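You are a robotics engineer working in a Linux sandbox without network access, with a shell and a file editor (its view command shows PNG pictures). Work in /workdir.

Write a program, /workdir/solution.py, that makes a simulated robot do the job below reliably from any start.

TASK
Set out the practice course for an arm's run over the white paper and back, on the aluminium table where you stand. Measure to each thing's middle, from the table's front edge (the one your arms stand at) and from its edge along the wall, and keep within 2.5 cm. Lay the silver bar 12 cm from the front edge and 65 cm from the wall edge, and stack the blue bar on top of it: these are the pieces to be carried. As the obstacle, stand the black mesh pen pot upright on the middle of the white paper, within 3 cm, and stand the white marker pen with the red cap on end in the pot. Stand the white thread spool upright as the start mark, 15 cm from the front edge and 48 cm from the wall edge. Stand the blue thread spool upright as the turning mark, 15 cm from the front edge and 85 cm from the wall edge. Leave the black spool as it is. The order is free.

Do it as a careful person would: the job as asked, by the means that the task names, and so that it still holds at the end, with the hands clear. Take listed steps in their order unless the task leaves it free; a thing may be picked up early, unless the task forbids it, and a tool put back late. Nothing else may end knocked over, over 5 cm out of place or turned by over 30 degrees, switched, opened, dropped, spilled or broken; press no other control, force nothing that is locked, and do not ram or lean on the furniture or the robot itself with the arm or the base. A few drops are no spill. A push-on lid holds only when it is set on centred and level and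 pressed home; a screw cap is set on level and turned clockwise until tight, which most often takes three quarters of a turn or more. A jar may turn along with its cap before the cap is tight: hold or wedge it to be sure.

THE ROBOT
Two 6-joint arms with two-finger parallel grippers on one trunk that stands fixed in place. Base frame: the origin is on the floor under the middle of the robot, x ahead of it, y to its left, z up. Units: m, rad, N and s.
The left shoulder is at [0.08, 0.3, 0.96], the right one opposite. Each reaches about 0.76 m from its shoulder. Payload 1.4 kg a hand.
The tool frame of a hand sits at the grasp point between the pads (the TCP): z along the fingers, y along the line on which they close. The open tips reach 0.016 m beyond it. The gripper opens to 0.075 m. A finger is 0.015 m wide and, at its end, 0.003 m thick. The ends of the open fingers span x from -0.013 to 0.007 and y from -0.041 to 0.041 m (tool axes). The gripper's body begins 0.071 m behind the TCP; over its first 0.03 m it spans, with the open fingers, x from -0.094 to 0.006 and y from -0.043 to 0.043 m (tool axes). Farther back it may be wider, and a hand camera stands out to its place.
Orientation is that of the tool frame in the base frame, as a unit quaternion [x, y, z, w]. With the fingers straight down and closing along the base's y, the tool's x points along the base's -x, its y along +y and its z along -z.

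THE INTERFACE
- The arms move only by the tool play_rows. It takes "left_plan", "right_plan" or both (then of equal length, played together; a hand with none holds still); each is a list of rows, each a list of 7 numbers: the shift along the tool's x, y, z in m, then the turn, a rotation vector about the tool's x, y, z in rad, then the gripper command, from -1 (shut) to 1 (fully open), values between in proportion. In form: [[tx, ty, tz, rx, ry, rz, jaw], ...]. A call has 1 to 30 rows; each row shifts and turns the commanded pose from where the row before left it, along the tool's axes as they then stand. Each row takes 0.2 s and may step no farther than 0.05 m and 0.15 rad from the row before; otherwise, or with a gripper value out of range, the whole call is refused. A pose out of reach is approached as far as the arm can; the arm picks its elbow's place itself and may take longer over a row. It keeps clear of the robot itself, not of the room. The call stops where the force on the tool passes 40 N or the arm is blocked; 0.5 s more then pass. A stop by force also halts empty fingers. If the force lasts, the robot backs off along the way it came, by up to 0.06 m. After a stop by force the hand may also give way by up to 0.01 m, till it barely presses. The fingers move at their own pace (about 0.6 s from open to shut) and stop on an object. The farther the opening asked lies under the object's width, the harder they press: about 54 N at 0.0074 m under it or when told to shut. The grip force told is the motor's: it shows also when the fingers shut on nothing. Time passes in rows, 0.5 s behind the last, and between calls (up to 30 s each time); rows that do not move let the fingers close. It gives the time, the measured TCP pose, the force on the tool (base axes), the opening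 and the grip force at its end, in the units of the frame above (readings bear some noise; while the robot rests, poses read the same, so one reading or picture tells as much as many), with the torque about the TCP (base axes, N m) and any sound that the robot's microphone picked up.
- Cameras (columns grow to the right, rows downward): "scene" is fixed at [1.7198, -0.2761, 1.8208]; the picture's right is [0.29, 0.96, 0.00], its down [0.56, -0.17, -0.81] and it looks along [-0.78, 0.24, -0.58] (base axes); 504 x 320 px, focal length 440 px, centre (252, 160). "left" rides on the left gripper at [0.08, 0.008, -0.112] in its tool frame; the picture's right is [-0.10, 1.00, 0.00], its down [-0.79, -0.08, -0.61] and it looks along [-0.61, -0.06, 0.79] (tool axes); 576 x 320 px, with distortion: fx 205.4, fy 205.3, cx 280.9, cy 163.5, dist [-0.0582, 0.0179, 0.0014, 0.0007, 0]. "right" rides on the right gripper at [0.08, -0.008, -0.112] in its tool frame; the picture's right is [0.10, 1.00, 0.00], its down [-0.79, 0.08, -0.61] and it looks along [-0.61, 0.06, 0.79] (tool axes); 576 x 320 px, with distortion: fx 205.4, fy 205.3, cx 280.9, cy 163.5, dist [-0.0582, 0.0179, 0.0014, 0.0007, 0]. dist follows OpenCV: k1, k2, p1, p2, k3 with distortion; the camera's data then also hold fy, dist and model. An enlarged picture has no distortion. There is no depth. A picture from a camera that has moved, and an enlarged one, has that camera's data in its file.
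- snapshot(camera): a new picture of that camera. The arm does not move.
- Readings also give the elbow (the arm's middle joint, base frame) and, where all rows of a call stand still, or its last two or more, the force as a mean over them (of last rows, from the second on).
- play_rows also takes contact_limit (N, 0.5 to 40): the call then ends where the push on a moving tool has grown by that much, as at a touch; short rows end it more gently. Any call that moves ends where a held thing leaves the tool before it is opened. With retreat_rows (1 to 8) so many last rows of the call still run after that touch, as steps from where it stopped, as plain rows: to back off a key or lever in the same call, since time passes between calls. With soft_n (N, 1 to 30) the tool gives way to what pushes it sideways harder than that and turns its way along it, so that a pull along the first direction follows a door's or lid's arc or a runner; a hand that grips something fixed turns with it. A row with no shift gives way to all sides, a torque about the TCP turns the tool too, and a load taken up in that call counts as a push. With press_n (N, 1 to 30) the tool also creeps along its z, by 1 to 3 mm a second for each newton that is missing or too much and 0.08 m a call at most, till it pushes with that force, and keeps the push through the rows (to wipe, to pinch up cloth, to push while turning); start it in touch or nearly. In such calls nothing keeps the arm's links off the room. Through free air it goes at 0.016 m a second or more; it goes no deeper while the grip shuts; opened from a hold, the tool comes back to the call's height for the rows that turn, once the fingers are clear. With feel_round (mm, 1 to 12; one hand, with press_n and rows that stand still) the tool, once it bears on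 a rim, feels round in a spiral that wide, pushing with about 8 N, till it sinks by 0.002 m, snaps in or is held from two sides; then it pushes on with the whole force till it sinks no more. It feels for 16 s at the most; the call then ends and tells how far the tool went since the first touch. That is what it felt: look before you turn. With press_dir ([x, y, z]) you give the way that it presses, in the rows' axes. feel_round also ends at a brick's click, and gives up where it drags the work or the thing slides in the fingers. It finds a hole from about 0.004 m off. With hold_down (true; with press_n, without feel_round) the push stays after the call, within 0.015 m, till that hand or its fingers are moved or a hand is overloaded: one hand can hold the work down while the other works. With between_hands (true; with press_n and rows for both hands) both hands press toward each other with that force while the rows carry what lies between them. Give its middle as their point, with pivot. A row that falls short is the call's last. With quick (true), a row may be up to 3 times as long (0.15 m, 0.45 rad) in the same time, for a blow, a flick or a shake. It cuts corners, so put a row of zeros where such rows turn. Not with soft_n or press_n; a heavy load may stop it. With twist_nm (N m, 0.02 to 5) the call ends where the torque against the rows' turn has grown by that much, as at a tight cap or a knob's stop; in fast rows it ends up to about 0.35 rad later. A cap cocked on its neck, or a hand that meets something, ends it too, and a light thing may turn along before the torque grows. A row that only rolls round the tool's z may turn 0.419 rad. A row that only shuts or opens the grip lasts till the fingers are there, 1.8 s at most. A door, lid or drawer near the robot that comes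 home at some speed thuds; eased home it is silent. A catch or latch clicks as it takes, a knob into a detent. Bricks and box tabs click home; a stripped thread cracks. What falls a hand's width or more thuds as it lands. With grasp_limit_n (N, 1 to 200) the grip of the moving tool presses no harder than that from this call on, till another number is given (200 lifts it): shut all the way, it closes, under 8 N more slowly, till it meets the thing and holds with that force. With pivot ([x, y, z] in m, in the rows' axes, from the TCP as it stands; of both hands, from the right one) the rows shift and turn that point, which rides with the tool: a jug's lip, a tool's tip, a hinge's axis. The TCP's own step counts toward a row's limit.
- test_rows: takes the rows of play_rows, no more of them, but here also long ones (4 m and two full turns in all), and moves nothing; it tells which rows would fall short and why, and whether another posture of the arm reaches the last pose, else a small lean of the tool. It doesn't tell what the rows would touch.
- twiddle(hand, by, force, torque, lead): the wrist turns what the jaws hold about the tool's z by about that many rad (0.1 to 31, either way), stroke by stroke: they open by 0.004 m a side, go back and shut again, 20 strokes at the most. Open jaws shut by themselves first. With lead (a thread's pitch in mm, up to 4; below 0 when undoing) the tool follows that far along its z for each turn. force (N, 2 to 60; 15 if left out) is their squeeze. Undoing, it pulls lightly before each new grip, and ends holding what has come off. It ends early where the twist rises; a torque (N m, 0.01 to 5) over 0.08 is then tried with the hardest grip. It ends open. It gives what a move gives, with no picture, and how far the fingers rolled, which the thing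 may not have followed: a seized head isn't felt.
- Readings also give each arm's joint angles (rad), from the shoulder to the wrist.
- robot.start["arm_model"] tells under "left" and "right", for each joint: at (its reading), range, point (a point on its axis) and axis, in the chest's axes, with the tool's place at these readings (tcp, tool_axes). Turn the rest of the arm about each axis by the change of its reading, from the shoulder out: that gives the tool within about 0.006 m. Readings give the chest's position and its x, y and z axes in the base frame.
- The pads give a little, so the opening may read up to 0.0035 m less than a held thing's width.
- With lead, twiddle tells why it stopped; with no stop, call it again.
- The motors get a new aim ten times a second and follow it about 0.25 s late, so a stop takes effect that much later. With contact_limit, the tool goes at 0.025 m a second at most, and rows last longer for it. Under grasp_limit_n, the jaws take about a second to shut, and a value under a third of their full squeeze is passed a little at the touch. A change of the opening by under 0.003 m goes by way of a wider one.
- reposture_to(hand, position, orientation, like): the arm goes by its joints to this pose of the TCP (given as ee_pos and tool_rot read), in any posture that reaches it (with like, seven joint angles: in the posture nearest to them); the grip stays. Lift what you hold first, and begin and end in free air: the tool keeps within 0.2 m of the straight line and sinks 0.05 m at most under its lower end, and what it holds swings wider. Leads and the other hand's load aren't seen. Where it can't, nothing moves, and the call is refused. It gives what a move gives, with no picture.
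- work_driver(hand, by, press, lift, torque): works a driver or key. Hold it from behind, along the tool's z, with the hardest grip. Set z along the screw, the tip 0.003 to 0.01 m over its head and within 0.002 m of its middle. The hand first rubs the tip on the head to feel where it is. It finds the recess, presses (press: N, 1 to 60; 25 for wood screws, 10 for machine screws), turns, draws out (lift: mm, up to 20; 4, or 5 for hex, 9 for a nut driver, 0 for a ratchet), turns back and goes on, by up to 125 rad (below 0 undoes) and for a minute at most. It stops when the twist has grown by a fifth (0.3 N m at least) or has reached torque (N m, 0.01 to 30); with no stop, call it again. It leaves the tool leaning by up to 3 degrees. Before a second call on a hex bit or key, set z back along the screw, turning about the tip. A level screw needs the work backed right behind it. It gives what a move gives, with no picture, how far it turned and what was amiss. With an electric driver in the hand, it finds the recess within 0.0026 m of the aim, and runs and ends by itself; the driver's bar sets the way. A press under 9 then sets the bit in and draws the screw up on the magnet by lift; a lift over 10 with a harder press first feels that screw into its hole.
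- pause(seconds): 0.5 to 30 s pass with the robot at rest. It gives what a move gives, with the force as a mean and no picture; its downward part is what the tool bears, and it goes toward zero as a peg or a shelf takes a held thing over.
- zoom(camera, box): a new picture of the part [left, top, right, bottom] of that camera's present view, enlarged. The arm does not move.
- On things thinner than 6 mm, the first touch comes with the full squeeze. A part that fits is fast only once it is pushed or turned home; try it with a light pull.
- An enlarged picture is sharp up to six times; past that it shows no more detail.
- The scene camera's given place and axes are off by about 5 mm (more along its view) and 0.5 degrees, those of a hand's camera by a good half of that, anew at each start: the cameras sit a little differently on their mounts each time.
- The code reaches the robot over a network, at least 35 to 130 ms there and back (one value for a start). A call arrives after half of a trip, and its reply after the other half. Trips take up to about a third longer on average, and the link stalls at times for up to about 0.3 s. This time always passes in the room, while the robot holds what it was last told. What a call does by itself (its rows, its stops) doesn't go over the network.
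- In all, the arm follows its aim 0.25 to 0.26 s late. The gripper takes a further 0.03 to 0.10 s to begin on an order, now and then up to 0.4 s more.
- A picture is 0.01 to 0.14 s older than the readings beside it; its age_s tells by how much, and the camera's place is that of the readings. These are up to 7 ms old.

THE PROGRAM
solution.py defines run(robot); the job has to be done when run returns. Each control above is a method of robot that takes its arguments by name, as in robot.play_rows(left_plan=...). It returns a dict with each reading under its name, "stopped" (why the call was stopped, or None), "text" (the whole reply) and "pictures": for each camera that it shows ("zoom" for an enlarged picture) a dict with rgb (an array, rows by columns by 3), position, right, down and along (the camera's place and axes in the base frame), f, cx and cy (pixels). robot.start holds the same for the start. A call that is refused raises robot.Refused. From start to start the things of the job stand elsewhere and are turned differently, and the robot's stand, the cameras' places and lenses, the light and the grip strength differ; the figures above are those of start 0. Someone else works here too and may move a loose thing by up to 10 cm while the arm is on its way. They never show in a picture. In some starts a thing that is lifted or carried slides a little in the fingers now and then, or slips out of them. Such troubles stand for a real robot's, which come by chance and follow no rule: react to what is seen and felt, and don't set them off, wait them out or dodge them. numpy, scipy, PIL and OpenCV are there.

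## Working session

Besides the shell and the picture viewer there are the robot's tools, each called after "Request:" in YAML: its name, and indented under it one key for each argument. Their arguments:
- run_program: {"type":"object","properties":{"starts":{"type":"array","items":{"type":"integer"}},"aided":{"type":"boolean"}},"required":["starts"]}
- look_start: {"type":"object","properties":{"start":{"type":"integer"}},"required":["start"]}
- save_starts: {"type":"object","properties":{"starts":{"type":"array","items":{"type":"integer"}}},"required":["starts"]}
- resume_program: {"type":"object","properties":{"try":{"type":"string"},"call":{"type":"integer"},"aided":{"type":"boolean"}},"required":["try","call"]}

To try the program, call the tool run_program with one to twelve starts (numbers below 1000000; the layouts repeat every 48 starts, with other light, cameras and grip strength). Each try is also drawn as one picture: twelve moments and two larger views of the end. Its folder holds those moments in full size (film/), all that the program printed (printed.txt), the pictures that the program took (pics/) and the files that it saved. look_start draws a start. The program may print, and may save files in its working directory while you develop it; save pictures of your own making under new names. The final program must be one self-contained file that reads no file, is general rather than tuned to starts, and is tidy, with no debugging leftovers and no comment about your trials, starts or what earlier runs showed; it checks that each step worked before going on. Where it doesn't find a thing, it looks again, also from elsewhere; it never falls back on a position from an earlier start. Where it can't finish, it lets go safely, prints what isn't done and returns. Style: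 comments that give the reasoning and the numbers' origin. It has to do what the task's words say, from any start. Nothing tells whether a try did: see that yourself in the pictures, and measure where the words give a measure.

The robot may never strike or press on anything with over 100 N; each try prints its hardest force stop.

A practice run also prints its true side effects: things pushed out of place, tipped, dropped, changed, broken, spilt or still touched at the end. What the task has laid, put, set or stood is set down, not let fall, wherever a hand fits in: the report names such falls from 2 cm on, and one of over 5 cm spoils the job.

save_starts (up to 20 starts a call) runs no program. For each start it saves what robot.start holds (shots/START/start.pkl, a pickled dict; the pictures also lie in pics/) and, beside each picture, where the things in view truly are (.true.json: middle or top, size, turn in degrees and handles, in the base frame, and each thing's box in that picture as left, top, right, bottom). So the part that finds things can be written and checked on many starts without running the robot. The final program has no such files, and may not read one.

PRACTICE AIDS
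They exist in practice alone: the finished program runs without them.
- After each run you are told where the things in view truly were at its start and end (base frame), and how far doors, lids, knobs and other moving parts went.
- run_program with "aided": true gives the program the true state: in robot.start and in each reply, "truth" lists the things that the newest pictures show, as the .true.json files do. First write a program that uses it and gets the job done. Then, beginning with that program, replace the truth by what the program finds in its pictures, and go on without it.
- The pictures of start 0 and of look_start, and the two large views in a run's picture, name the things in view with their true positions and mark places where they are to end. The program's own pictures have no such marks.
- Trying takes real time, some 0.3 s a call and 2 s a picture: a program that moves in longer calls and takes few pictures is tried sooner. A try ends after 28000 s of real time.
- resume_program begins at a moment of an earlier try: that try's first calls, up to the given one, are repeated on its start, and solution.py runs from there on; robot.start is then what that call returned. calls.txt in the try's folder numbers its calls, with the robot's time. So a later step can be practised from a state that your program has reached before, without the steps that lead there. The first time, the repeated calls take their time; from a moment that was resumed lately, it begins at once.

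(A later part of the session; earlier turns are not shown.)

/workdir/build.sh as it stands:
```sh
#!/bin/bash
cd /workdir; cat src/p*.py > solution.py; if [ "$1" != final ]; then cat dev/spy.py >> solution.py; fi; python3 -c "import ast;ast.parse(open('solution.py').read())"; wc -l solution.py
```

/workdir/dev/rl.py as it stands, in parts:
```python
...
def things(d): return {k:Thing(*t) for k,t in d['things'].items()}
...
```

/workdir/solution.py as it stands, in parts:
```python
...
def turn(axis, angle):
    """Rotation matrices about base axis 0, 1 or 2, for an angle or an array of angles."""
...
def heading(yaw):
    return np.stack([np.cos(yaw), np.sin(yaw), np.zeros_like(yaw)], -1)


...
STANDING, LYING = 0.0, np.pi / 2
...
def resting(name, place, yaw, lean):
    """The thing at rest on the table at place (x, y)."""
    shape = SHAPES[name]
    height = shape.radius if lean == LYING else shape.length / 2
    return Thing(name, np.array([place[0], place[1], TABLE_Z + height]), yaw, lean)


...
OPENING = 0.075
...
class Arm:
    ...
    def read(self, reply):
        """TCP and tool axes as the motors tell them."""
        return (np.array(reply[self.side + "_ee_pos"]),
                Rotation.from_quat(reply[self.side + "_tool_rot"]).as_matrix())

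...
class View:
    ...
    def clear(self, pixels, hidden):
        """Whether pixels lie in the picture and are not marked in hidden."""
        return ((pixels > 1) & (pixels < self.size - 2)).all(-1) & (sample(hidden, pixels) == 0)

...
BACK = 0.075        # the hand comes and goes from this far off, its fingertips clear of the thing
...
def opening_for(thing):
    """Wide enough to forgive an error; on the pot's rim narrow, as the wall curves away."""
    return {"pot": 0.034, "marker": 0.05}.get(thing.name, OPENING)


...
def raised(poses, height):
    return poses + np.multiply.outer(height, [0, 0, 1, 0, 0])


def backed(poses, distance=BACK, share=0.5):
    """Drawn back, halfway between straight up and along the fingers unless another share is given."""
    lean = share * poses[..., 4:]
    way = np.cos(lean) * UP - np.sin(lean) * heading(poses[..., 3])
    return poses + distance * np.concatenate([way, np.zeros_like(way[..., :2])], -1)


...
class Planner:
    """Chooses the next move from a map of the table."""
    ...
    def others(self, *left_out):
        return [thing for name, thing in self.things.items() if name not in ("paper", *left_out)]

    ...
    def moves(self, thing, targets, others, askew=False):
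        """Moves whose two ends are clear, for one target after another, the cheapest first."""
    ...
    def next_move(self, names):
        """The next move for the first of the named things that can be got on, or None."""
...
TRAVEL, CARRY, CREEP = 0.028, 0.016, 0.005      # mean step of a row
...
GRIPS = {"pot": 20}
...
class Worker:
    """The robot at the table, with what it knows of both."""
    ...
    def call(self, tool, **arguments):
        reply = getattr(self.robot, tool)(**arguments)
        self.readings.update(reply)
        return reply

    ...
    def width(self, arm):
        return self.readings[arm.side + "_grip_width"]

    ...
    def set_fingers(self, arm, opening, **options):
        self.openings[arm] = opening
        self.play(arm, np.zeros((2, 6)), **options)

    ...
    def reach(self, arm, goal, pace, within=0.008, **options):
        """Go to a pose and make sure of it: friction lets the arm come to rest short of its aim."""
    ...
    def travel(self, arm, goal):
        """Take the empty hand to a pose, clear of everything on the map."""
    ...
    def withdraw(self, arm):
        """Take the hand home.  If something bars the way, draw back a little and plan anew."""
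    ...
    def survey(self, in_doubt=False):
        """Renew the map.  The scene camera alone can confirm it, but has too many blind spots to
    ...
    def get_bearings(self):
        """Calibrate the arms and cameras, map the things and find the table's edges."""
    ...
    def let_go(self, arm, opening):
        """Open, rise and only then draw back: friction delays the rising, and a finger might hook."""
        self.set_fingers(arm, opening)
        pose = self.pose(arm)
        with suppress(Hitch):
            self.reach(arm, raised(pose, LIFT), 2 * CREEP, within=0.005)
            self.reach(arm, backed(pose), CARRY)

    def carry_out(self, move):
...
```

```bash
cd /workdir; cat > dev/exp_pot2.py <<'E'

# ======== experiment: many quick releases of the pot
def _truth(w,cam='scene'):
    r=w.robot.snapshot(camera=cam); return {t['name']:t for t in r['truth']}
def _pt(w,arm=None):
    p=arm and _truth(w,arm.side).get('pen pot') or _truth(w).get('pen pot',{}); return np.array(p.get('centre',[0,0,0])),p.get('tilt',90)
def _cycles(self,tag,n,act):
    P=self.planner; c,tilt=_pt(self); bias=(self.things['pot'].centre-c)*[1,1,0]; move=None
    if tilt>20 or np.linalg.norm(bias)>.015: print('#skip',tag); return False
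    for k in range(n):
        pot=self.things['pot']=resting('pot',c+bias,0.,STANDING)
        try:
            if move is None:
                ms=list(P.moves(pot,[pot],P.others('pot')))
                if not ms: print('#out of reach'); return False
                move=ms[0]; arm=move.arm; self.openings[arm]=opening_for(pot); off=move.grasp-np.r_[pot.centre,0,0]
                self.travel(arm,backed(move.grasp)); self.reach(arm,backed(move.grasp,.4*BACK),CARRY,within=.004)
            grasp=np.r_[pot.centre,0,0]+off
            self.reach(arm,grasp,CREEP,within=.004)
            self.set_fingers(arm,0.,grasp_limit_n=200); w=self.width(arm)
            note=act(self,arm,grasp,k)
        except Hitch as h: print('#hitch',h); self.let_go(arm,.034); self.withdraw(arm); return False
        c0,t0=_pt(self,arm); self.set_fingers(arm,opening_for(pot)); c,tilt=_pt(self,arm); d=1000*(c-c0)@turn(2,grasp[3])
        ev=np.hypot(*d[:2])>12 or tilt>5
        print(f"#{'EVENT' if ev else ''} CYC {tag} {k} {arm.side[0]} t{np.degrees(grasp[4]):.0f} w{1000*w:.1f} side{np.sign(-off[:3]@heading(grasp[3]+np.pi/2)):.0f} height {1000*(c0[2]-.899):.0f} tilt {t0} d {d.round()} tilt {tilt} {note or ''}")
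        if ev:
            self.let_go(arm,.034); self.withdraw(arm); move=None; c,tilt=_pt(self)
            if tilt>20: print('toppled',tag); return False
    if move: self.let_go(arm,.034); self.withdraw(arm)
    self.things['pot']=resting('pot',c+bias,0.,STANDING)
    return True
def _drop(self,arm,grasp,k): self.reach(arm,raised(grasp,.011),CREEP,within=.004)
def _stay(self,arm,grasp,k): pass
def _job(self,names):
    for _ in range(6):
        move=self.planner.next_move(names)
        if not move: break
        try: self.carry_out(move)
        except Hitch as h: print('#hitch',h)
        self.withdraw(move.arm); self.survey()
def _work(self):
    GRIPS.clear(); self.get_bearings(); self.planner=Planner(self.arms,self.table,self.things)
    if not _cycles(self,'bare-drop',18,_drop): return
    _job(self,['silver bar','pot'])
    _cycles(self,'paper-stay',18,_stay) and _cycles(self,'paper-drop',18,_drop)
Worker.work=_work
_peek=lambda *a:None
E
./build.sh; cat dev/exp_pot2.py >> solution.py
```

```text
1800 solution.py
```

Request:
run_program:
  starts: [1,11,29,3,49,59]
  aided: true

```text
start 1: the program ran to its end; ended at 218 s after 192 calls; force stops 0; side effects: none; picture: runs/019_start1/film.png
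truly, at the start (base frame, m): raw aluminium bar middle [0.667, 0.05, 0.863], turned -87.0 degrees; aluminium table top top [0.822, 0.096, 0.85], turned -90.0 degrees; finished anodised bar middle [0.544, 0.287, 0.862], turned 40.0 degrees; pen pot middle [0.598, -0.197, 0.899], turned -89.0 degrees; sheet of paper middle [0.668, 0.052, 0.85]; marker pen middle [0.381, 0.201, 0.859], turned -148.0 degrees; part-used thread spool middle [0.41, -0.114, 0.895], turned 13.0 degrees; part-used thread spool middle [0.468, -0.236, 0.895], turned -15.0 degrees; thread spool middle [0.597, 0.445, 0.895], turned -90.0 degrees; computer plug middle [0.38, -0.6, 0.838], turned -90.0 degrees; power lead middle [0.586, -0.601, 0.836]
truly, at the end (base frame, m): raw aluminium bar middle [0.667, 0.05, 0.863], turned -87.0 degrees; aluminium table top top [0.822, 0.096, 0.85], turned -90.0 degrees; finished anodised bar middle [0.544, 0.287, 0.862], turned 40.0 degrees; pen pot middle [0.589, -0.175, 0.899], turned -126.0 degrees; sheet of paper middle [0.668, 0.052, 0.85]; marker pen middle [0.381, 0.201, 0.859], turned -148.0 degrees; part-used thread spool middle [0.41, -0.114, 0.895], turned 13.0 degrees; part-used thread spool middle [0.468, -0.236, 0.895], turned -15.0 degrees; power lead middle [0.586, -0.601, 0.836]; thread spool middle [0.597, 0.445, 0.895], turned -90.0 degrees; computer plug middle [0.38, -0.6, 0.838], turned -90.0 degrees
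truly, parts that move: main switch turns from 0 (shut) to 90 (open) degrees: 90 at the start, 90 to 90 on the way, 90 at the end
Traceback (most recent call last):
  File "solution.py", line 1798, in run
    try: _run(robot)
         ~~~~^^^^^^^
  File "solution.py", line 1736, in run
    worker.work()
    ~~~~~~~~~~~^^
  File "solution.py", line 1843, in _work
    if not _cycles(self,'bare-drop',18,_drop): return
           ~~~~~~~^^^^^^^^^^^^^^^^^^^^^^^^^^^
  File "solution.py", line 1829, in _cycles
    if move: self.let_go(arm,.034); self.withdraw(arm)
             ~~~~~~~~~~~^^^^^^^^^^
  File "solution.py", line 1750, in g
    if before: before(self,*a,**k)
               ~~~~~~^^^^^^^^^^^^^
  File "solution.py", line 1789, in <lambda>
    _wrap(Worker,'let_go',before=lambda w,a,op:_peek(w,_W['m'],'lowered'))
                                                       ~~^^^^^
KeyError: 'm'

start 11: the program ran to its end; ended at 214 s after 175 calls; force stops 0; side effects: none; picture: runs/019_start11/film.png
truly, at the start (base frame, m): raw aluminium bar middle [0.668, 0.096, 0.863], turned -87.0 degrees; aluminium table top top [0.822, 0.146, 0.85], turned -90.0 degrees; finished anodised bar middle [0.585, 0.362, 0.862], turned -63.0 degrees; pen pot middle [0.582, -0.187, 0.899], turned -173.0 degrees; sheet of paper middle [0.668, 0.102, 0.85]; marker pen middle [0.431, 0.158, 0.859], turned -162.0 degrees; part-used thread spool middle [0.404, -0.024, 0.895], turned -115.0 degrees; part-used thread spool middle [0.433, -0.249, 0.895], turned 110.0 degrees; computer plug middle [0.38, -0.55, 0.838], turned -90.0 degrees; thread spool middle [0.597, 0.495, 0.895], turned -90.0 degrees; main switch middle [0.22, 0.58, 0.748], turned to 90.0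 degrees (shut 0.0, open 90.0); power lead middle [0.586, -0.551, 0.836]; keyboard lead middle [0.624, -0.603, 0.82]
truly, at the end (base frame, m): raw aluminium bar middle [0.668, 0.096, 0.863], turned -87.0 degrees; aluminium table top top [0.822, 0.146, 0.85], turned -90.0 degrees; finished anodised bar middle [0.585, 0.362, 0.862], turned -63.0 degrees; pen pot middle [0.539, -0.155, 0.899], turned 129.0 degrees; sheet of paper middle [0.668, 0.102, 0.85]; marker pen middle [0.431, 0.158, 0.859], turned -162.0 degrees; part-used thread spool middle [0.404, -0.024, 0.895], turned -115.0 degrees; part-used thread spool middle [0.433, -0.249, 0.895], turned 110.0 degrees; main switch middle [0.22, 0.58, 0.748], turned to 90.0 degrees (shut 0.0, open 90.0); power lead middle [0.586, -0.551, 0.836]; computer plug middle [0.38, -0.55, 0.838], turned -90.0 degrees; keyboard lead middle [0.624, -0.603, 0.82]; thread spool middle [0.597, 0.495, 0.895], turned -90.0 degrees
truly, parts that move: main switch turns from 0 (shut) to 90 (open) degrees: 90 at the start, 90 to 90 on the way, 90 at the end
Traceback (most recent call last):
  File "solution.py", line 1798, in run
    try: _run(robot)
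         ~~~~^^^^^^^
  File "solution.py", line 1736, in run
    worker.work()
    ~~~~~~~~~~~^^
  File "solution.py", line 1843, in _work
    if not _cycles(self,'bare-drop',18,_drop): return
           ~~~~~~~^^^^^^^^^^^^^^^^^^^^^^^^^^^
  File "solution.py", line 1829, in _cycles
    if move: self.let_go(arm,.034); self.withdraw(arm)
             ~~~~~~~~~~~^^^^^^^^^^
  File "solution.py", line 1750, in g
    if before: before(self,*a,**k)
               ~~~~~~^^^^^^^^^^^^^
  File "solution.py", line 1789, in <lambda>
    _wrap(Worker,'let_go',before=lambda w,a,op:_peek(w,_W['m'],'lowered'))
                                                       ~~^^^^^
KeyError: 'm'

start 29: the program ran to its end; ended at 228 s after 187 calls; force stops 0; side effects: none; picture: runs/019_start29/film.png
truly, at the start (base frame, m): raw aluminium bar middle [0.665, 0.049, 0.863], turned -87.0 degrees; aluminium table top top [0.822, 0.096, 0.85], turned -90.0 degrees; finished anodised bar middle [0.592, 0.272, 0.862], turned 58.0 degrees; pen pot middle [0.604, -0.2, 0.899], turned 179.0 degrees; sheet of paper middle [0.668, 0.052, 0.85]; marker pen middle [0.419, 0.142, 0.859], turned 32.0 degrees; part-used thread spool middle [0.422, -0.067, 0.895], turned -139.0 degrees; part-used thread spool middle [0.48, -0.215, 0.895], turned -43.0 degrees; thread spool middle [0.597, 0.445, 0.895], turned -90.0 degrees; computer plug middle [0.38, -0.6, 0.838], turned -90.0 degrees; power lead middle [0.586, -0.601, 0.836]; keyboard lead middle [0.624, -0.653, 0.82]
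truly, at the end (base frame, m): raw aluminium bar middle [0.665, 0.049, 0.863], turned -87.0 degrees; aluminium table top top [0.822, 0.096, 0.85], turned -90.0 degrees; finished anodised bar middle [0.592, 0.272, 0.862], turned 58.0 degrees; pen pot middle [0.558, -0.216, 0.899], turned -139.0 degrees; sheet of paper middle [0.668, 0.052, 0.85]; marker pen middle [0.419, 0.142, 0.859], turned 32.0 degrees; part-used thread spool middle [0.422, -0.067, 0.895], turned -139.0 degrees; part-used thread spool middle [0.48, -0.215, 0.895], turned -43.0 degrees; power lead middle [0.586, -0.601, 0.836]; thread spool middle [0.597, 0.445, 0.895], turned -90.0 degrees
truly, parts that move: main switch turns from 0 (shut) to 90 (open) degrees: 90 at the start, 90 to 90 on the way, 90 at the end
Traceback (most recent call last):
  File "solution.py", line 1798, in run
    try: _run(robot)
         ~~~~^^^^^^^
  File "solution.py", line 1736, in run
    worker.work()
    ~~~~~~~~~~~^^
  File "solution.py", line 1843, in _work
    if not _cycles(self,'bare-drop',18,_drop): return
           ~~~~~~~^^^^^^^^^^^^^^^^^^^^^^^^^^^
  File "solution.py", line 1829, in _cycles
    if move: self.let_go(arm,.034); self.withdraw(arm)
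             ~~~~~~~~~~~^^^^^^^^^^
  File "solution.py", line 1750, in g
    if before: before(self,*a,**k)
               ~~~~~~^^^^^^^^^^^^^
  File "solution.py", line 1789, in <lambda>
    _wrap(Worker,'let_go',before=lambda w,a,op:_peek(w,_W['m'],'lowered'))
                                                       ~~^^^^^
KeyError: 'm'

start 3: the program ran to its end; ended at 219 s after 184 calls; force stops 0; side effects: none; picture: runs/019_start3/film.png
truly, at the start (base frame, m): raw aluminium bar middle [0.67, 0.096, 0.863], turned -87.0 degrees; aluminium table top top [0.822, 0.146, 0.85], turned -90.0 degrees; finished anodised bar middle [0.557, 0.392, 0.862], turned -83.0 degrees; pen pot middle [0.559, -0.186, 0.899], turned -172.0 degrees; sheet of paper middle [0.668, 0.102, 0.85]; marker pen middle [0.423, 0.233, 0.859], turned 70.0 degrees; part-used thread spool middle [0.432, -0.074, 0.895], turned 25.0 degrees; part-used thread spool middle [0.448, -0.351, 0.895], turned -12.0 degrees; computer plug middle [0.38, -0.55, 0.838], turned -90.0 degrees; thread spool middle [0.597, 0.495, 0.895], turned -90.0 degrees; main switch middle [0.22, 0.58, 0.748], turned to 90.0 degrees (shut 0.0, open 90.0); power lead middle [0.586, -0.551, 0.836]; keyboard lead middle [0.624, -0.603, 0.82]
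truly, at the end (base frame, m): raw aluminium bar middle [0.67, 0.096, 0.863], turned -87.0 degrees; aluminium table top top [0.822, 0.146, 0.85], turned -90.0 degrees; finished anodised bar middle [0.557, 0.392, 0.862], turned -83.0 degrees; pen pot middle [0.572, -0.202, 0.899], turned -68.0 degrees; sheet of paper middle [0.668, 0.102, 0.85]; marker pen middle [0.423, 0.233, 0.859], turned 70.0 degrees; part-used thread spool middle [0.432, -0.074, 0.895], turned 25.0 degrees; part-used thread spool middle [0.448, -0.351, 0.895], turned -12.0 degrees; main switch middle [0.22, 0.58, 0.748], turned to 90.0 degrees (shut 0.0, open 90.0); power lead middle [0.586, -0.551, 0.836]; computer plug middle [0.38, -0.55, 0.838], turned -90.0 degrees; thread spool middle [0.597, 0.495, 0.895], turned -90.0 degrees
truly, parts that move: main switch turns from 0 (shut) to 90 (open) degrees: 90 at the start, 90 to 90 on the way, 90 at the end
Traceback (most recent call last):
  File "solution.py", line 1798, in run
    try: _run(robot)
         ~~~~^^^^^^^
  File "solution.py", line 1736, in run
    worker.work()
    ~~~~~~~~~~~^^
  File "solution.py", line 1843, in _work
    if not _cycles(self,'bare-drop',18,_drop): return
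           ~~~~~~~^^^^^^^^^^^^^^^^^^^^^^^^^^^
  File "solution.py", line 1829, in _cycles
    if move: self.let_go(arm,.034); self.withdraw(arm)
             ~~~~~~~~~~~^^^^^^^^^^
  File "solution.py", line 1750, in g
    if before: before(self,*a,**k)
               ~~~~~~^^^^^^^^^^^^^
  File "solution.py", line 1789, in <lambda>
    _wrap(Worker,'let_go',before=lambda w,a,op:_peek(w,_W['m'],'lowered'))
                                                       ~~^^^^^
KeyError: 'm'

start 49: the program ran to its end; ended at 224 s after 185 calls; force stops 0; side effects: none; picture: runs/019_start49/film.png
truly, at the start (base frame, m): raw aluminium bar middle [0.667, 0.05, 0.863], turned -87.0 degrees; aluminium table top top [0.822, 0.096, 0.85], turned -90.0 degrees; finished anodised bar middle [0.544, 0.287, 0.862], turned 40.0 degrees; pen pot middle [0.598, -0.197, 0.899], turned -89.0 degrees; sheet of paper middle [0.668, 0.052, 0.85]; marker pen middle [0.381, 0.201, 0.859], turned -148.0 degrees; part-used thread spool middle [0.41, -0.114, 0.895], turned 13.0 degrees; part-used thread spool middle [0.468, -0.236, 0.895], turned -15.0 degrees; thread spool middle [0.597, 0.445, 0.895], turned -90.0 degrees; computer plug middle [0.38, -0.6, 0.838], turned -90.0 degrees; power lead middle [0.586, -0.601, 0.836]
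truly, at the end (base frame, m): raw aluminium bar middle [0.667, 0.05, 0.863], turned -87.0 degrees; aluminium table top top [0.822, 0.096, 0.85], turned -90.0 degrees; finished anodised bar middle [0.544, 0.287, 0.862], turned 40.0 degrees; pen pot middle [0.617, -0.202, 0.899], turned 14.0 degrees; sheet of paper middle [0.668, 0.052, 0.85]; marker pen middle [0.381, 0.201, 0.859], turned -148.0 degrees; part-used thread spool middle [0.41, -0.114, 0.895], turned 13.0 degrees; part-used thread spool middle [0.468, -0.236, 0.895], turned -15.0 degrees; power lead middle [0.586, -0.601, 0.836]; thread spool middle [0.597, 0.445, 0.895], turned -90.0 degrees
truly, parts that move: main switch turns from 0 (shut) to 90 (open) degrees: 90 at the start, 90 to 90 on the way, 90 at the end
Traceback (most recent call last):
  File "solution.py", line 1798, in run
    try: _run(robot)
         ~~~~^^^^^^^
  File "solution.py", line 1736, in run
    worker.work()
    ~~~~~~~~~~~^^
  File "solution.py", line 1843, in _work
    if not _cycles(self,'bare-drop',18,_drop): return
           ~~~~~~~^^^^^^^^^^^^^^^^^^^^^^^^^^^
  File "solution.py", line 1829, in _cycles
    if move: self.let_go(arm,.034); self.withdraw(arm)
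             ~~~~~~~~~~~^^^^^^^^^^
  File "solution.py", line 1750, in g
    if before: before(self,*a,**k)
               ~~~~~~^^^^^^^^^^^^^
  File "solution.py", line 1789, in <lambda>
    _wrap(Worker,'let_go',before=lambda w,a,op:_peek(w,_W['m'],'lowered'))
                                                       ~~^^^^^
KeyError: 'm'

start 59: the program ran to its end; ended at 202 s after 177 calls; force stops 0; side effects: none; picture: runs/019_start59/film.png
truly, at the start (base frame, m): raw aluminium bar middle [0.668, 0.096, 0.863], turned -87.0 degrees; aluminium table top top [0.822, 0.146, 0.85], turned -90.0 degrees; finished anodised bar middle [0.585, 0.362, 0.862], turned -63.0 degrees; pen pot middle [0.582, -0.187, 0.899], turned -173.0 degrees; sheet of paper middle [0.668, 0.102, 0.85]; marker pen middle [0.431, 0.158, 0.859], turned -162.0 degrees; part-used thread spool middle [0.404, -0.024, 0.895], turned -115.0 degrees; part-used thread spool middle [0.433, -0.249, 0.895], turned 110.0 degrees; computer plug middle [0.38, -0.55, 0.838], turned -90.0 degrees; thread spool middle [0.597, 0.495, 0.895], turned -90.0 degrees; main switch middle [0.22, 0.58, 0.748], turned to 90.0 degrees (shut 0.0, open 90.0); power lead middle [0.586, -0.551, 0.836]; keyboard lead middle [0.624, -0.603, 0.82]
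truly, at the end (base frame, m): raw aluminium bar middle [0.668, 0.096, 0.863], turned -87.0 degrees; aluminium table top top [0.822, 0.146, 0.85], turned -90.0 degrees; finished anodised bar middle [0.585, 0.362, 0.862], turned -63.0 degrees; pen pot middle [0.566, -0.17, 0.899], turned 106.0 degrees; sheet of paper middle [0.668, 0.102, 0.85]; marker pen middle [0.431, 0.158, 0.859], turned -162.0 degrees; part-used thread spool middle [0.404, -0.024, 0.895], turned -115.0 degrees; part-used thread spool middle [0.433, -0.249, 0.895], turned 110.0 degrees; main switch middle [0.22, 0.58, 0.748], turned to 90.0 degrees (shut 0.0, open 90.0); power lead middle [0.586, -0.551, 0.836]; computer plug middle [0.38, -0.55, 0.838], turned -90.0 degrees; keyboard lead middle [0.624, -0.603, 0.82]; network lead middle [0.87, -0.524, 0.887]; thread spool middle [0.597, 0.495, 0.895], turned -90.0 degrees
truly, parts that move: main switch turns from 0 (shut) to 90 (open) degrees: 90 at the start, 90 to 90 on the way, 90 at the end
Traceback (most recent call last):
  File "solution.py", line 1798, in run
    try: _run(robot)
         ~~~~^^^^^^^
  File "solution.py", line 1736, in run
    worker.work()
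    ~~~~~~~~~~~^^
  File "solution.py", line 1843, in _work
    if not _cycles(self,'bare-drop',18,_drop): return
           ~~~~~~~^^^^^^^^^^^^^^^^^^^^^^^^^^^
  File "solution.py", line 1829, in _cycles
    if move: self.let_go(arm,.034); self.withdraw(arm)
             ~~~~~~~~~~~^^^^^^^^^^
  File "solution.py", line 1750, in g
    if before: before(self,*a,**k)
               ~~~~~~^^^^^^^^^^^^^
  File "solution.py", line 1789, in <lambda>
    _wrap(Worker,'let_go',before=lambda w,a,op:_peek(w,_W['m'],'lowered'))
                                                       ~~^^^^^
KeyError: 'm'
```

```bash
cd /workdir; grep -h "CYC" runs/019*/dbg.txt | awk '{k=($1=="#EVENT")?$3:$3; n[k]++; if($1=="#EVENT")e[k]++} END{for(k in n)print k,n[k],e[k]+0}'; grep -h "EVENT\|hitch\|skip\|out of" runs/019*/dbg.txt; grep -h "CYC" runs/019_start1/dbg.txt | awk 'NR%4==0'
```

```text
bare-drop 108 0
# CYC bare-drop 3 r t30 w5.1 side1 height 15 tilt 3 d [ -2.   4. -15.] tilt 0 
# CYC bare-drop 7 r t30 w4.8 side1 height 6 tilt 1 d [-2.  1. -6.] tilt 0 
# CYC bare-drop 11 r t30 w3.5 side1 height 6 tilt 3 d [ 0.  3. -6.] tilt 0 
# CYC bare-drop 15 r t30 w5.7 side1 height 18 tilt 2 d [ -3.   5. -18.] tilt 0 
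```

```bash
cd /workdir; python3 - <<'E'
import sys; sys.path.insert(0,'dev'); from sub import *
sub('dev/exp_pot2.py',("    if not _cycles(self,'bare-drop',18,_drop): return\n",""),("Worker.work=_work","Worker.work=_work; _W['m']=None"),("'paper-stay',18","'paper-stay',14"),("'paper-drop',18","'paper-drop',22"))
E
./build.sh; cat dev/exp_pot2.py >> solution.py; tail -8 solution.py; grep -h "CYC" runs/019*/dbg.txt | awk '{print $6}' | sort | uniq -c
```

```text
1800 solution.py
        except Hitch as h: print('#hitch',h)
        self.withdraw(move.arm); self.survey()
def _work(self):
    GRIPS.clear(); self.get_bearings(); self.planner=Planner(self.arms,self.table,self.things)
    _job(self,['silver bar','pot'])
    _cycles(self,'paper-stay',14,_stay) and _cycles(self,'paper-drop',22,_drop)
Worker.work=_work; _W['m']=None
_peek=lambda *a:None
     18 t25
     72 t30
     18 t35
```

Request:
run_program:
  starts: [1,11,29,3,49,59]
  aided: true

```text
start 1: the program ran to its end; ended at 458 s after 409 calls; force stops 0; side effects: pen pot tipped; paper was pushed out of place; picture: runs/020_start1/film.png
truly, at the start (base frame, m): raw aluminium bar middle [0.667, 0.05, 0.863], turned -87.0 degrees; aluminium table top top [0.822, 0.096, 0.85], turned -90.0 degrees; finished anodised bar middle [0.544, 0.287, 0.862], turned 40.0 degrees; pen pot middle [0.598, -0.197, 0.899], turned -89.0 degrees; sheet of paper middle [0.668, 0.052, 0.85]; marker pen middle [0.381, 0.201, 0.859], turned -148.0 degrees; part-used thread spool middle [0.41, -0.114, 0.895], turned 13.0 degrees; part-used thread spool middle [0.468, -0.236, 0.895], turned -15.0 degrees; thread spool middle [0.597, 0.445, 0.895], turned -90.0 degrees; computer plug middle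 [0.38, -0.6, 0.838], turned -90.0 degrees; power lead middle [0.586, -0.601, 0.836]
truly, at the end (base frame, m): raw aluminium bar middle [0.431, 0.042, 0.862], turned -90.0 degrees; aluminium table top top [0.822, 0.096, 0.85], turned -90.0 degrees; finished anodised bar middle [0.544, 0.287, 0.862], turned 40.0 degrees; pen pot middle [0.728, 0.028, 0.89], turned -15.0 degrees; sheet of paper middle [0.593, 0.02, 0.85]; marker pen middle [0.381, 0.201, 0.859], turned -148.0 degrees; part-used thread spool middle [0.41, -0.114, 0.895], turned 13.0 degrees; part-used thread spool middle [0.468, -0.236, 0.895], turned -15.0 degrees; computer plug middle [0.38, -0.6, 0.838], turned -90.0 degrees
truly, parts that move: main switch turns from 0 (shut) to 90 (open) degrees: 90 at the start, 90 to 90 on the way, 90 at the end; feeder ram slides from 0 (shut) to 124 (open) mm: 0 at the start, 0 to 0 on the way, 0 at the end
toppled paper-drop
Not in place: blue bar, white spool, pot, blue spool, marker

start 11: the program ran to its end; ended at 219 s after 180 calls; force stops 0; side effects: pen pot tipped; pen pot was let fall 3 cm into its place; picture: runs/020_start11/film.png
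truly, at the start (base frame, m): raw aluminium bar middle [0.668, 0.096, 0.863], turned -87.0 degrees; aluminium table top top [0.822, 0.146, 0.85], turned -90.0 degrees; finished anodised bar middle [0.585, 0.362, 0.862], turned -63.0 degrees; pen pot middle [0.582, -0.187, 0.899], turned -173.0 degrees; sheet of paper middle [0.668, 0.102, 0.85]; marker pen middle [0.431, 0.158, 0.859], turned -162.0 degrees; part-used thread spool middle [0.404, -0.024, 0.895], turned -115.0 degrees; part-used thread spool middle [0.433, -0.249, 0.895], turned 110.0 degrees; computer plug middle [0.38, -0.55, 0.838], turned -90.0 degrees; thread spool middle [0.597, 0.495, 0.895], turned -90.0 degrees; main switch middle [0.22, 0.58, 0.748], turned to 90.0 degrees (shut 0.0, open 90.0); power lead middle [0.586, -0.551, 0.836]; keyboard lead middle [0.624, -0.603, 0.82]
truly, at the end (base frame, m): raw aluminium bar middle [0.43, 0.092, 0.862], turned -89.0 degrees; aluminium table top top [0.822, 0.146, 0.85], turned -90.0 degrees; finished anodised bar middle [0.585, 0.362, 0.862], turned -63.0 degrees; pen pot middle [0.649, 0.145, 0.89], turned -33.0 degrees; sheet of paper middle [0.642, 0.085, 0.85]; marker pen middle [0.431, 0.158, 0.859], turned -162.0 degrees; part-used thread spool middle [0.404, -0.024, 0.895], turned -115.0 degrees; part-used thread spool middle [0.433, -0.249, 0.895], turned 110.0 degrees; computer plug middle [0.38, -0.55, 0.838], turned -90.0 degrees; main switch middle [0.22, 0.58, 0.748], turned to 90.0 degrees (shut 0.0, open 90.0)
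truly, parts that move: main switch turns from 0 (shut) to 90 (open) degrees: 90 at the start, 90 to 90 on the way, 90 at the end
toppled paper-stay
Not in place: blue bar, white spool, pot, blue spool, marker

start 29: the program ran to its end; ended at 484 s after 402 calls; force stops 0; side effects: pen pot tipped; paper was pushed out of place; picture: runs/020_start29/film.png
truly, at the start (base frame, m): raw aluminium bar middle [0.665, 0.049, 0.863], turned -87.0 degrees; aluminium table top top [0.822, 0.096, 0.85], turned -90.0 degrees; finished anodised bar middle [0.592, 0.272, 0.862], turned 58.0 degrees; pen pot middle [0.604, -0.2, 0.899], turned 179.0 degrees; sheet of paper middle [0.668, 0.052, 0.85]; marker pen middle [0.419, 0.142, 0.859], turned 32.0 degrees; part-used thread spool middle [0.422, -0.067, 0.895], turned -139.0 degrees; part-used thread spool middle [0.48, -0.215, 0.895], turned -43.0 degrees; thread spool middle [0.597, 0.445, 0.895], turned -90.0 degrees; computer plug middle [0.38, -0.6, 0.838], turned -90.0 degrees; power lead middle [0.586, -0.601, 0.836]; keyboard lead middle [0.624, -0.653, 0.82]
truly, at the end (base frame, m): raw aluminium bar middle [0.433, 0.046, 0.862], turned -90.0 degrees; aluminium table top top [0.822, 0.096, 0.85], turned -90.0 degrees; finished anodised bar middle [0.592, 0.272, 0.862], turned 58.0 degrees; pen pot middle [0.592, 0.05, 0.89], turned 160.0 degrees; sheet of paper middle [0.616, 0.0, 0.85]; marker pen middle [0.419, 0.142, 0.859], turned 32.0 degrees; part-used thread spool middle [0.422, -0.067, 0.895], turned -139.0 degrees; part-used thread spool middle [0.48, -0.215, 0.895], turned -43.0 degrees; computer plug middle [0.38, -0.6, 0.838], turned -90.0 degrees
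truly, parts that move: main switch turns from 0 (shut) to 90 (open) degrees: 90 at the start, 90 to 90 on the way, 90 at the end
toppled paper-drop
Not in place: blue bar, white spool, pot, blue spool, marker

start 3: the program ran to its end; ended at 426 s after 357 calls; force stops 0; side effects: pen pot tipped; picture: runs/020_start3/film.png
truly, at the start (base frame, m): raw aluminium bar middle [0.67, 0.096, 0.863], turned -87.0 degrees; aluminium table top top [0.822, 0.146, 0.85], turned -90.0 degrees; finished anodised bar middle [0.557, 0.392, 0.862], turned -83.0 degrees; pen pot middle [0.559, -0.186, 0.899], turned -172.0 degrees; sheet of paper middle [0.668, 0.102, 0.85]; marker pen middle [0.423, 0.233, 0.859], turned 70.0 degrees; part-used thread spool middle [0.432, -0.074, 0.895], turned 25.0 degrees; part-used thread spool middle [0.448, -0.351, 0.895], turned -12.0 degrees; computer plug middle [0.38, -0.55, 0.838], turned -90.0 degrees; thread spool middle [0.597, 0.495, 0.895], turned -90.0 degrees; main switch middle [0.22, 0.58, 0.748], turned to 90.0 degrees (shut 0.0, open 90.0); power lead middle [0.586, -0.551, 0.836]; keyboard lead middle [0.624, -0.603, 0.82]
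truly, at the end (base frame, m): raw aluminium bar middle [0.43, 0.096, 0.862], turned -90.0 degrees; aluminium table top top [0.822, 0.146, 0.85], turned -90.0 degrees; finished anodised bar middle [0.557, 0.392, 0.862], turned -83.0 degrees; pen pot middle [0.601, 0.073, 0.89], turned -16.0 degrees; sheet of paper middle [0.625, 0.112, 0.85]; marker pen middle [0.423, 0.233, 0.859], turned 70.0 degrees; part-used thread spool middle [0.432, -0.074, 0.895], turned 25.0 degrees; part-used thread spool middle [0.448, -0.351, 0.895], turned -12.0 degrees; computer plug middle [0.38, -0.55, 0.838], turned -90.0 degrees; main switch middle [0.22, 0.58, 0.748], turned to 90.0 degrees (shut 0.0, open 90.0)
truly, parts that move: main switch turns from 0 (shut) to 90 (open) degrees: 90 at the start, 90 to 90 on the way, 90 at the end
toppled paper-drop
Not in place: blue bar, white spool, pot, blue spool, marker

start 49: the program ran to its end; ended at 612 s after 516 calls; force stops 0; side effects: paper was pushed out of place; picture: runs/020_start49/film.png
truly, at the start (base frame, m): raw aluminium bar middle [0.667, 0.05, 0.863], turned -87.0 degrees; aluminium table top top [0.822, 0.096, 0.85], turned -90.0 degrees; finished anodised bar middle [0.544, 0.287, 0.862], turned 40.0 degrees; pen pot middle [0.598, -0.197, 0.899], turned -89.0 degrees; sheet of paper middle [0.668, 0.052, 0.85]; marker pen middle [0.381, 0.201, 0.859], turned -148.0 degrees; part-used thread spool middle [0.41, -0.114, 0.895], turned 13.0 degrees; part-used thread spool middle [0.468, -0.236, 0.895], turned -15.0 degrees; thread spool middle [0.597, 0.445, 0.895], turned -90.0 degrees; computer plug middle [0.38, -0.6, 0.838], turned -90.0 degrees; power lead middle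 [0.586, -0.601, 0.836]
truly, at the end (base frame, m): raw aluminium bar middle [0.431, 0.038, 0.862], turned -91.0 degrees; aluminium table top top [0.822, 0.096, 0.85], turned -90.0 degrees; finished anodised bar middle [0.544, 0.287, 0.862], turned 40.0 degrees; pen pot middle [0.685, 0.085, 0.899], turned -111.0 degrees; sheet of paper middle [0.719, 0.045, 0.85]; marker pen middle [0.381, 0.201, 0.859], turned -148.0 degrees; part-used thread spool middle [0.41, -0.114, 0.895], turned 13.0 degrees; part-used thread spool middle [0.468, -0.236, 0.895], turned -15.0 degrees; computer plug middle [0.38, -0.6, 0.838], turned -90.0 degrees
truly, parts that move: main switch turns from 0 (shut) to 90 (open) degrees: 90 at the start, 90 to 90 on the way, 90 at the end; feeder ram slides from 0 (shut) to 124 (open) mm: 0 at the start, 0 to 0 on the way, 0 at the end
Not in place: blue bar, white spool, pot, blue spool, marker

start 59: the program ran to its end; ended at 222 s after 192 calls; force stops 0; side effects: pen pot tipped; paper was pushed out of place; picture: runs/020_start59/film.png
truly, at the start (base frame, m): raw aluminium bar middle [0.668, 0.096, 0.863], turned -87.0 degrees; aluminium table top top [0.822, 0.146, 0.85], turned -90.0 degrees; finished anodised bar middle [0.585, 0.362, 0.862], turned -63.0 degrees; pen pot middle [0.582, -0.187, 0.899], turned -173.0 degrees; sheet of paper middle [0.668, 0.102, 0.85]; marker pen middle [0.431, 0.158, 0.859], turned -162.0 degrees; part-used thread spool middle [0.404, -0.024, 0.895], turned -115.0 degrees; part-used thread spool middle [0.433, -0.249, 0.895], turned 110.0 degrees; computer plug middle [0.38, -0.55, 0.838], turned -90.0 degrees; thread spool middle [0.597, 0.495, 0.895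], turned -90.0 degrees; main switch middle [0.22, 0.58, 0.748], turned to 90.0 degrees (shut 0.0, open 90.0); power lead middle [0.586, -0.551, 0.836]; keyboard lead middle [0.624, -0.603, 0.82]
truly, at the end (base frame, m): raw aluminium bar middle [0.432, 0.09, 0.862], turned -90.0 degrees; aluminium table top top [0.822, 0.146, 0.85], turned -90.0 degrees; finished anodised bar middle [0.585, 0.362, 0.862], turned -63.0 degrees; pen pot middle [0.668, 0.134, 0.89], turned -35.0 degrees; sheet of paper middle [0.686, 0.158, 0.85]; marker pen middle [0.431, 0.158, 0.859], turned -162.0 degrees; part-used thread spool middle [0.404, -0.024, 0.895], turned -115.0 degrees; part-used thread spool middle [0.433, -0.249, 0.895], turned 110.0 degrees; computer plug middle [0.38, -0.55, 0.838], turned -90.0 degrees; main switch middle [0.22, 0.58, 0.748], turned to 90.0 degrees (shut 0.0, open 90.0)
truly, parts that move: main switch turns from 0 (shut) to 90 (open) degrees: 90 at the start, 90 to 90 on the way, 90 at the end; feeder ram slides from 0 (shut) to 124 (open) mm: 0 at the start, 0 to 0 on the way, 0 at the end
toppled paper-stay
Not in place: blue bar, white spool, blue spool, marker
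```

```bash
cd /workdir; grep -h "CYC" runs/020*/dbg.txt | awk '{k=$3; n[k]++; if($1=="#EVENT")e[k]++} END{for(k in n)print k,n[k],e[k]+0}'; grep -h "EVENT\|hitch\|skip\|out of" runs/020*/dbg.txt; grep -h "CYC" runs/020_start1/dbg.txt | awk 'NR%3==0'
```

```text
paper-stay 75 2
paper-drop 61 17
#EVENT CYC paper-drop 4 l t50 w7.5 side1 height 5 tilt 0 d [30. -7. -5.] tilt 0 
#EVENT CYC paper-drop 8 l t55 w6.1 side-1 height 10 tilt 1 d [  1. -15. -10.] tilt 0 
#EVENT CYC paper-drop 10 l t50 w6.9 side1 height 15 tilt 2 d [42.  7. -7.] tilt 15 
#EVENT CYC paper-drop 13 l t55 w6.6 side1 height 14 tilt 3 d [47. 17. -3.] tilt 23 
#EVENT CYC paper-stay 7 l t50 w6.8 side1 height 1 tilt 2 d [  9.  48. -10.] tilt 90 
#EVENT CYC paper-drop 5 l t45 w5.7 side-1 height 5 tilt 0 d [ -0. -30.   7.] tilt 25 
#EVENT CYC paper-drop 8 l t40 w6.2 side1 height 14 tilt 1 d [ -7. -12. -14.] tilt 0 
#EVENT CYC paper-drop 11 l t40 w6.0 side1 height 14 tilt 2 d [13. 24. -4.] tilt 19 
#EVENT CYC paper-drop 13 l t35 w5.4 side-1 height 8 tilt 2 d [ -8. -16.   1.] tilt 60 
#EVENT CYC paper-drop 0 l t40 w6.8 side1 height 13 tilt 1 d [ -6.  12. -13.] tilt 0 
#EVENT CYC paper-drop 8 l t40 w5.8 side-1 height 13 tilt 1 d [ 10. -10. -13.] tilt 0 
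#EVENT CYC paper-drop 9 l t40 w6.4 side-1 height 9 tilt 0 d [ -3. -17.  -3.] tilt 9 
#EVENT CYC paper-drop 10 l t40 w5.4 side-1 height 9 tilt 2 d [ 13. -22.  -6.] tilt 72 
#EVENT CYC paper-drop 5 l t45 w6.4 side1 height 15 tilt 1 d [ 14. -13. -15.] tilt 0 
#EVENT CYC paper-drop 14 l t45 w6.4 side-1 height 12 tilt 1 d [  1. -13. -12.] tilt 0 
#EVENT CYC paper-drop 15 l t40 w7.0 side-1 height 18 tilt 1 d [ 44.   5. -12.] tilt 10 
#EVENT CYC paper-drop 16 l t50 w6.9 side1 height 11 tilt 3 d [ 16.  -5. -11.] tilt 0 
#EVENT CYC paper-drop 21 l t55 w6.1 side-1 height 5 tilt 1 d [18. 12. -5.] tilt 0 
#EVENT CYC paper-stay 10 l t50 w7.3 side1 height 1 tilt 2 d [ 5. 38. -5.] tilt 83 
# CYC paper-stay 2 l t55 w7.1 side-1 height 1 tilt 2 d [ 3.  0. -1.] tilt 0 
# CYC paper-stay 5 l t55 w7.4 side-1 height 1 tilt 1 d [ 0.  0. -1.] tilt 0 
# CYC paper-stay 8 l t55 w6.6 side-1 height 1 tilt 2 d [ 0. -1. -1.] tilt 0 
# CYC paper-stay 11 l t55 w6.6 side-1 height 1 tilt 1 d [ 1. -2. -1.] tilt 0 
# CYC paper-drop 0 l t50 w7.3 side1 height 6 tilt 1 d [-1.  2. -6.] tilt 0 
# CYC paper-drop 3 l t50 w6.6 side1 height 7 tilt 2 d [ 4. -7. -7.] tilt 0 
# CYC paper-drop 6 l t55 w7.0 side-1 height 10 tilt 1 d [ -2.   4. -10.] tilt 0 
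# CYC paper-drop 9 l t50 w6.7 side1 height 7 tilt 1 d [-2.  1. -7.] tilt 0 
# CYC paper-drop 12 l t55 w7.4 side1 height 16 tilt 2 d [ -1.   4. -16.] tilt 0 
```

```bash
cd /workdir; python3 - <<'E'
s=open('dev/exp_pot2.py').read()
s=s[:s.index('def _work(self):')]+'''
def _rows(self,arm,ops,move=0.):
    t=self.readings['time']
    self.call('play_rows',**{arm.side+'_plan':[[0,0,move*(-1)**i,0,0,0,float(2*o/OPENING-1)] for i,o in enumerate(ops)]})
    c,tilt=_pt(self,arm)
    print(f"#   RAMP n{len(ops)} move {move} to {1000*ops[-1]:.1f}: w{1000*self.width(arm):.1f} g{self.readings[arm.side+'_grasp_force']} dt {self.readings['time']-t:.1f} pot h{1000*(c[2]-.899):.0f} tilt {tilt}")
def _test(self,arm,grasp,k):
    self.reach(arm,raised(grasp,.015),CREEP,within=.004); w=self.width(arm); move=(0,.0002)[k%2]
    _rows(self,arm,[0.])
    if k<2:
        _rows(self,arm,np.linspace(0,max(w-.002,.001),10),move)
        _rows(self,arm,np.linspace(w-.002,w,8),move)
        _rows(self,arm,np.linspace(w,w+.002,8),move)
    elif k<4:
        for o in np.arange(w-.004,w+.0035,.0007): _rows(self,arm,[max(o,0)]*2,move)
    else:
        for lim in (12,5,2,1):
            self.set_fingers(arm,0.,grasp_limit_n=lim); c,tilt=_pt(self,arm); print(f"#   RAMP lim {lim} w{1000*self.width(arm):.1f} g{self.readings[arm.side+'_grasp_force']} pot h{1000*(c[2]-.899):.0f} tilt {tilt}")
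def _work(self):
    GRIPS.clear(); self.get_bearings(); self.planner=Planner(self.arms,self.table,self.things)
    _cycles(self,'ramp',5,_test)
Worker.work=_work; _W['m']=None
_peek=lambda *a:None
'''
open('dev/exp_pot3.py','w').write(s)
E
./build.sh; cat dev/exp_pot3.py >> solution.py
```

```text
1800 solution.py
```

Request:
run_program:
  starts: [18,6]
  aided: true

```text
start 18: the program ran to its end; ended at 188 s after 160 calls; force stops 0; side effects: none; picture: runs/021_start18/film.png
truly, at the start (base frame, m): raw aluminium bar middle [0.663, 0.093, 0.863], turned -88.0 degrees; aluminium table top top [0.822, 0.146, 0.85], turned -90.0 degrees; finished anodised bar middle [0.621, 0.372, 0.862], turned -28.0 degrees; pen pot middle [0.68, -0.159, 0.899], turned -179.0 degrees; sheet of paper middle [0.668, 0.102, 0.85]; marker pen middle [0.446, 0.161, 0.859], turned 98.0 degrees; part-used thread spool middle [0.413, -0.125, 0.895], turned -22.0 degrees; part-used thread spool middle [0.452, -0.335, 0.895], turned 123.0 degrees; computer plug middle [0.38, -0.55, 0.838], turned -90.0 degrees; thread spool middle [0.597, 0.495, 0.895], turned -90.0 degrees; power lead middle [0.586, -0.551, 0.836]; keyboard lead middle [0.624, -0.603, 0.82]
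truly, at the end (base frame, m): raw aluminium bar middle [0.663, 0.093, 0.863], turned -88.0 degrees; aluminium table top top [0.822, 0.146, 0.85], turned -90.0 degrees; finished anodised bar middle [0.621, 0.372, 0.862], turned -28.0 degrees; pen pot middle [0.705, -0.158, 0.899], turned 116.0 degrees; sheet of paper middle [0.668, 0.102, 0.85]; marker pen middle [0.446, 0.161, 0.859], turned 98.0 degrees; part-used thread spool middle [0.413, -0.125, 0.895], turned -22.0 degrees; part-used thread spool middle [0.452, -0.335, 0.895], turned 123.0 degrees; computer plug middle [0.38, -0.55, 0.838], turned -90.0 degrees
truly, parts that move: main switch turns from 0 (shut) to 90 (open) degrees: 90 at the start, 90 to 90 on the way, 90 at the end
Not in place: silver bar, blue bar, white spool, pot, blue spool, marker

start 6: the program ran to its end; ended at 191 s after 166 calls; force stops 0; side effects: none; picture: runs/021_start6/film.png
truly, at the start (base frame, m): raw aluminium bar middle [0.663, 0.104, 0.863], turned -88.0 degrees; aluminium table top top [0.822, 0.146, 0.85], turned -90.0 degrees; finished anodised bar middle [0.608, 0.304, 0.862], turned 141.0 degrees; pen pot middle [0.681, -0.122, 0.899], turned -6.0 degrees; sheet of paper middle [0.668, 0.102, 0.85]; marker pen middle [0.473, 0.206, 0.859], turned -91.0 degrees; part-used thread spool middle [0.411, -0.128, 0.895], turned 35.0 degrees; part-used thread spool middle [0.467, -0.346, 0.895], turned -102.0 degrees; computer plug middle [0.38, -0.55, 0.838], turned -90.0 degrees; thread spool middle [0.597, 0.495, 0.895], turned -90.0 degrees; power lead middle [0.586, -0.551, 0.836]; keyboard lead middle [0.624, -0.603, 0.82]
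truly, at the end (base frame, m): raw aluminium bar middle [0.663, 0.104, 0.863], turned -88.0 degrees; aluminium table top top [0.822, 0.146, 0.85], turned -90.0 degrees; finished anodised bar middle [0.608, 0.304, 0.862], turned 141.0 degrees; pen pot middle [0.7, -0.126, 0.899], turned -35.0 degrees; sheet of paper middle [0.668, 0.102, 0.85]; marker pen middle [0.473, 0.206, 0.859], turned -91.0 degrees; part-used thread spool middle [0.411, -0.128, 0.895], turned 35.0 degrees; part-used thread spool middle [0.467, -0.346, 0.895], turned -102.0 degrees; computer plug middle [0.38, -0.55, 0.838], turned -90.0 degrees
truly, parts that move: main switch turns from 0 (shut) to 90 (open) degrees: 90 at the start, 90 to 90 on the way, 90 at the end
Not in place: silver bar, blue bar, white spool, pot, blue spool, marker
```

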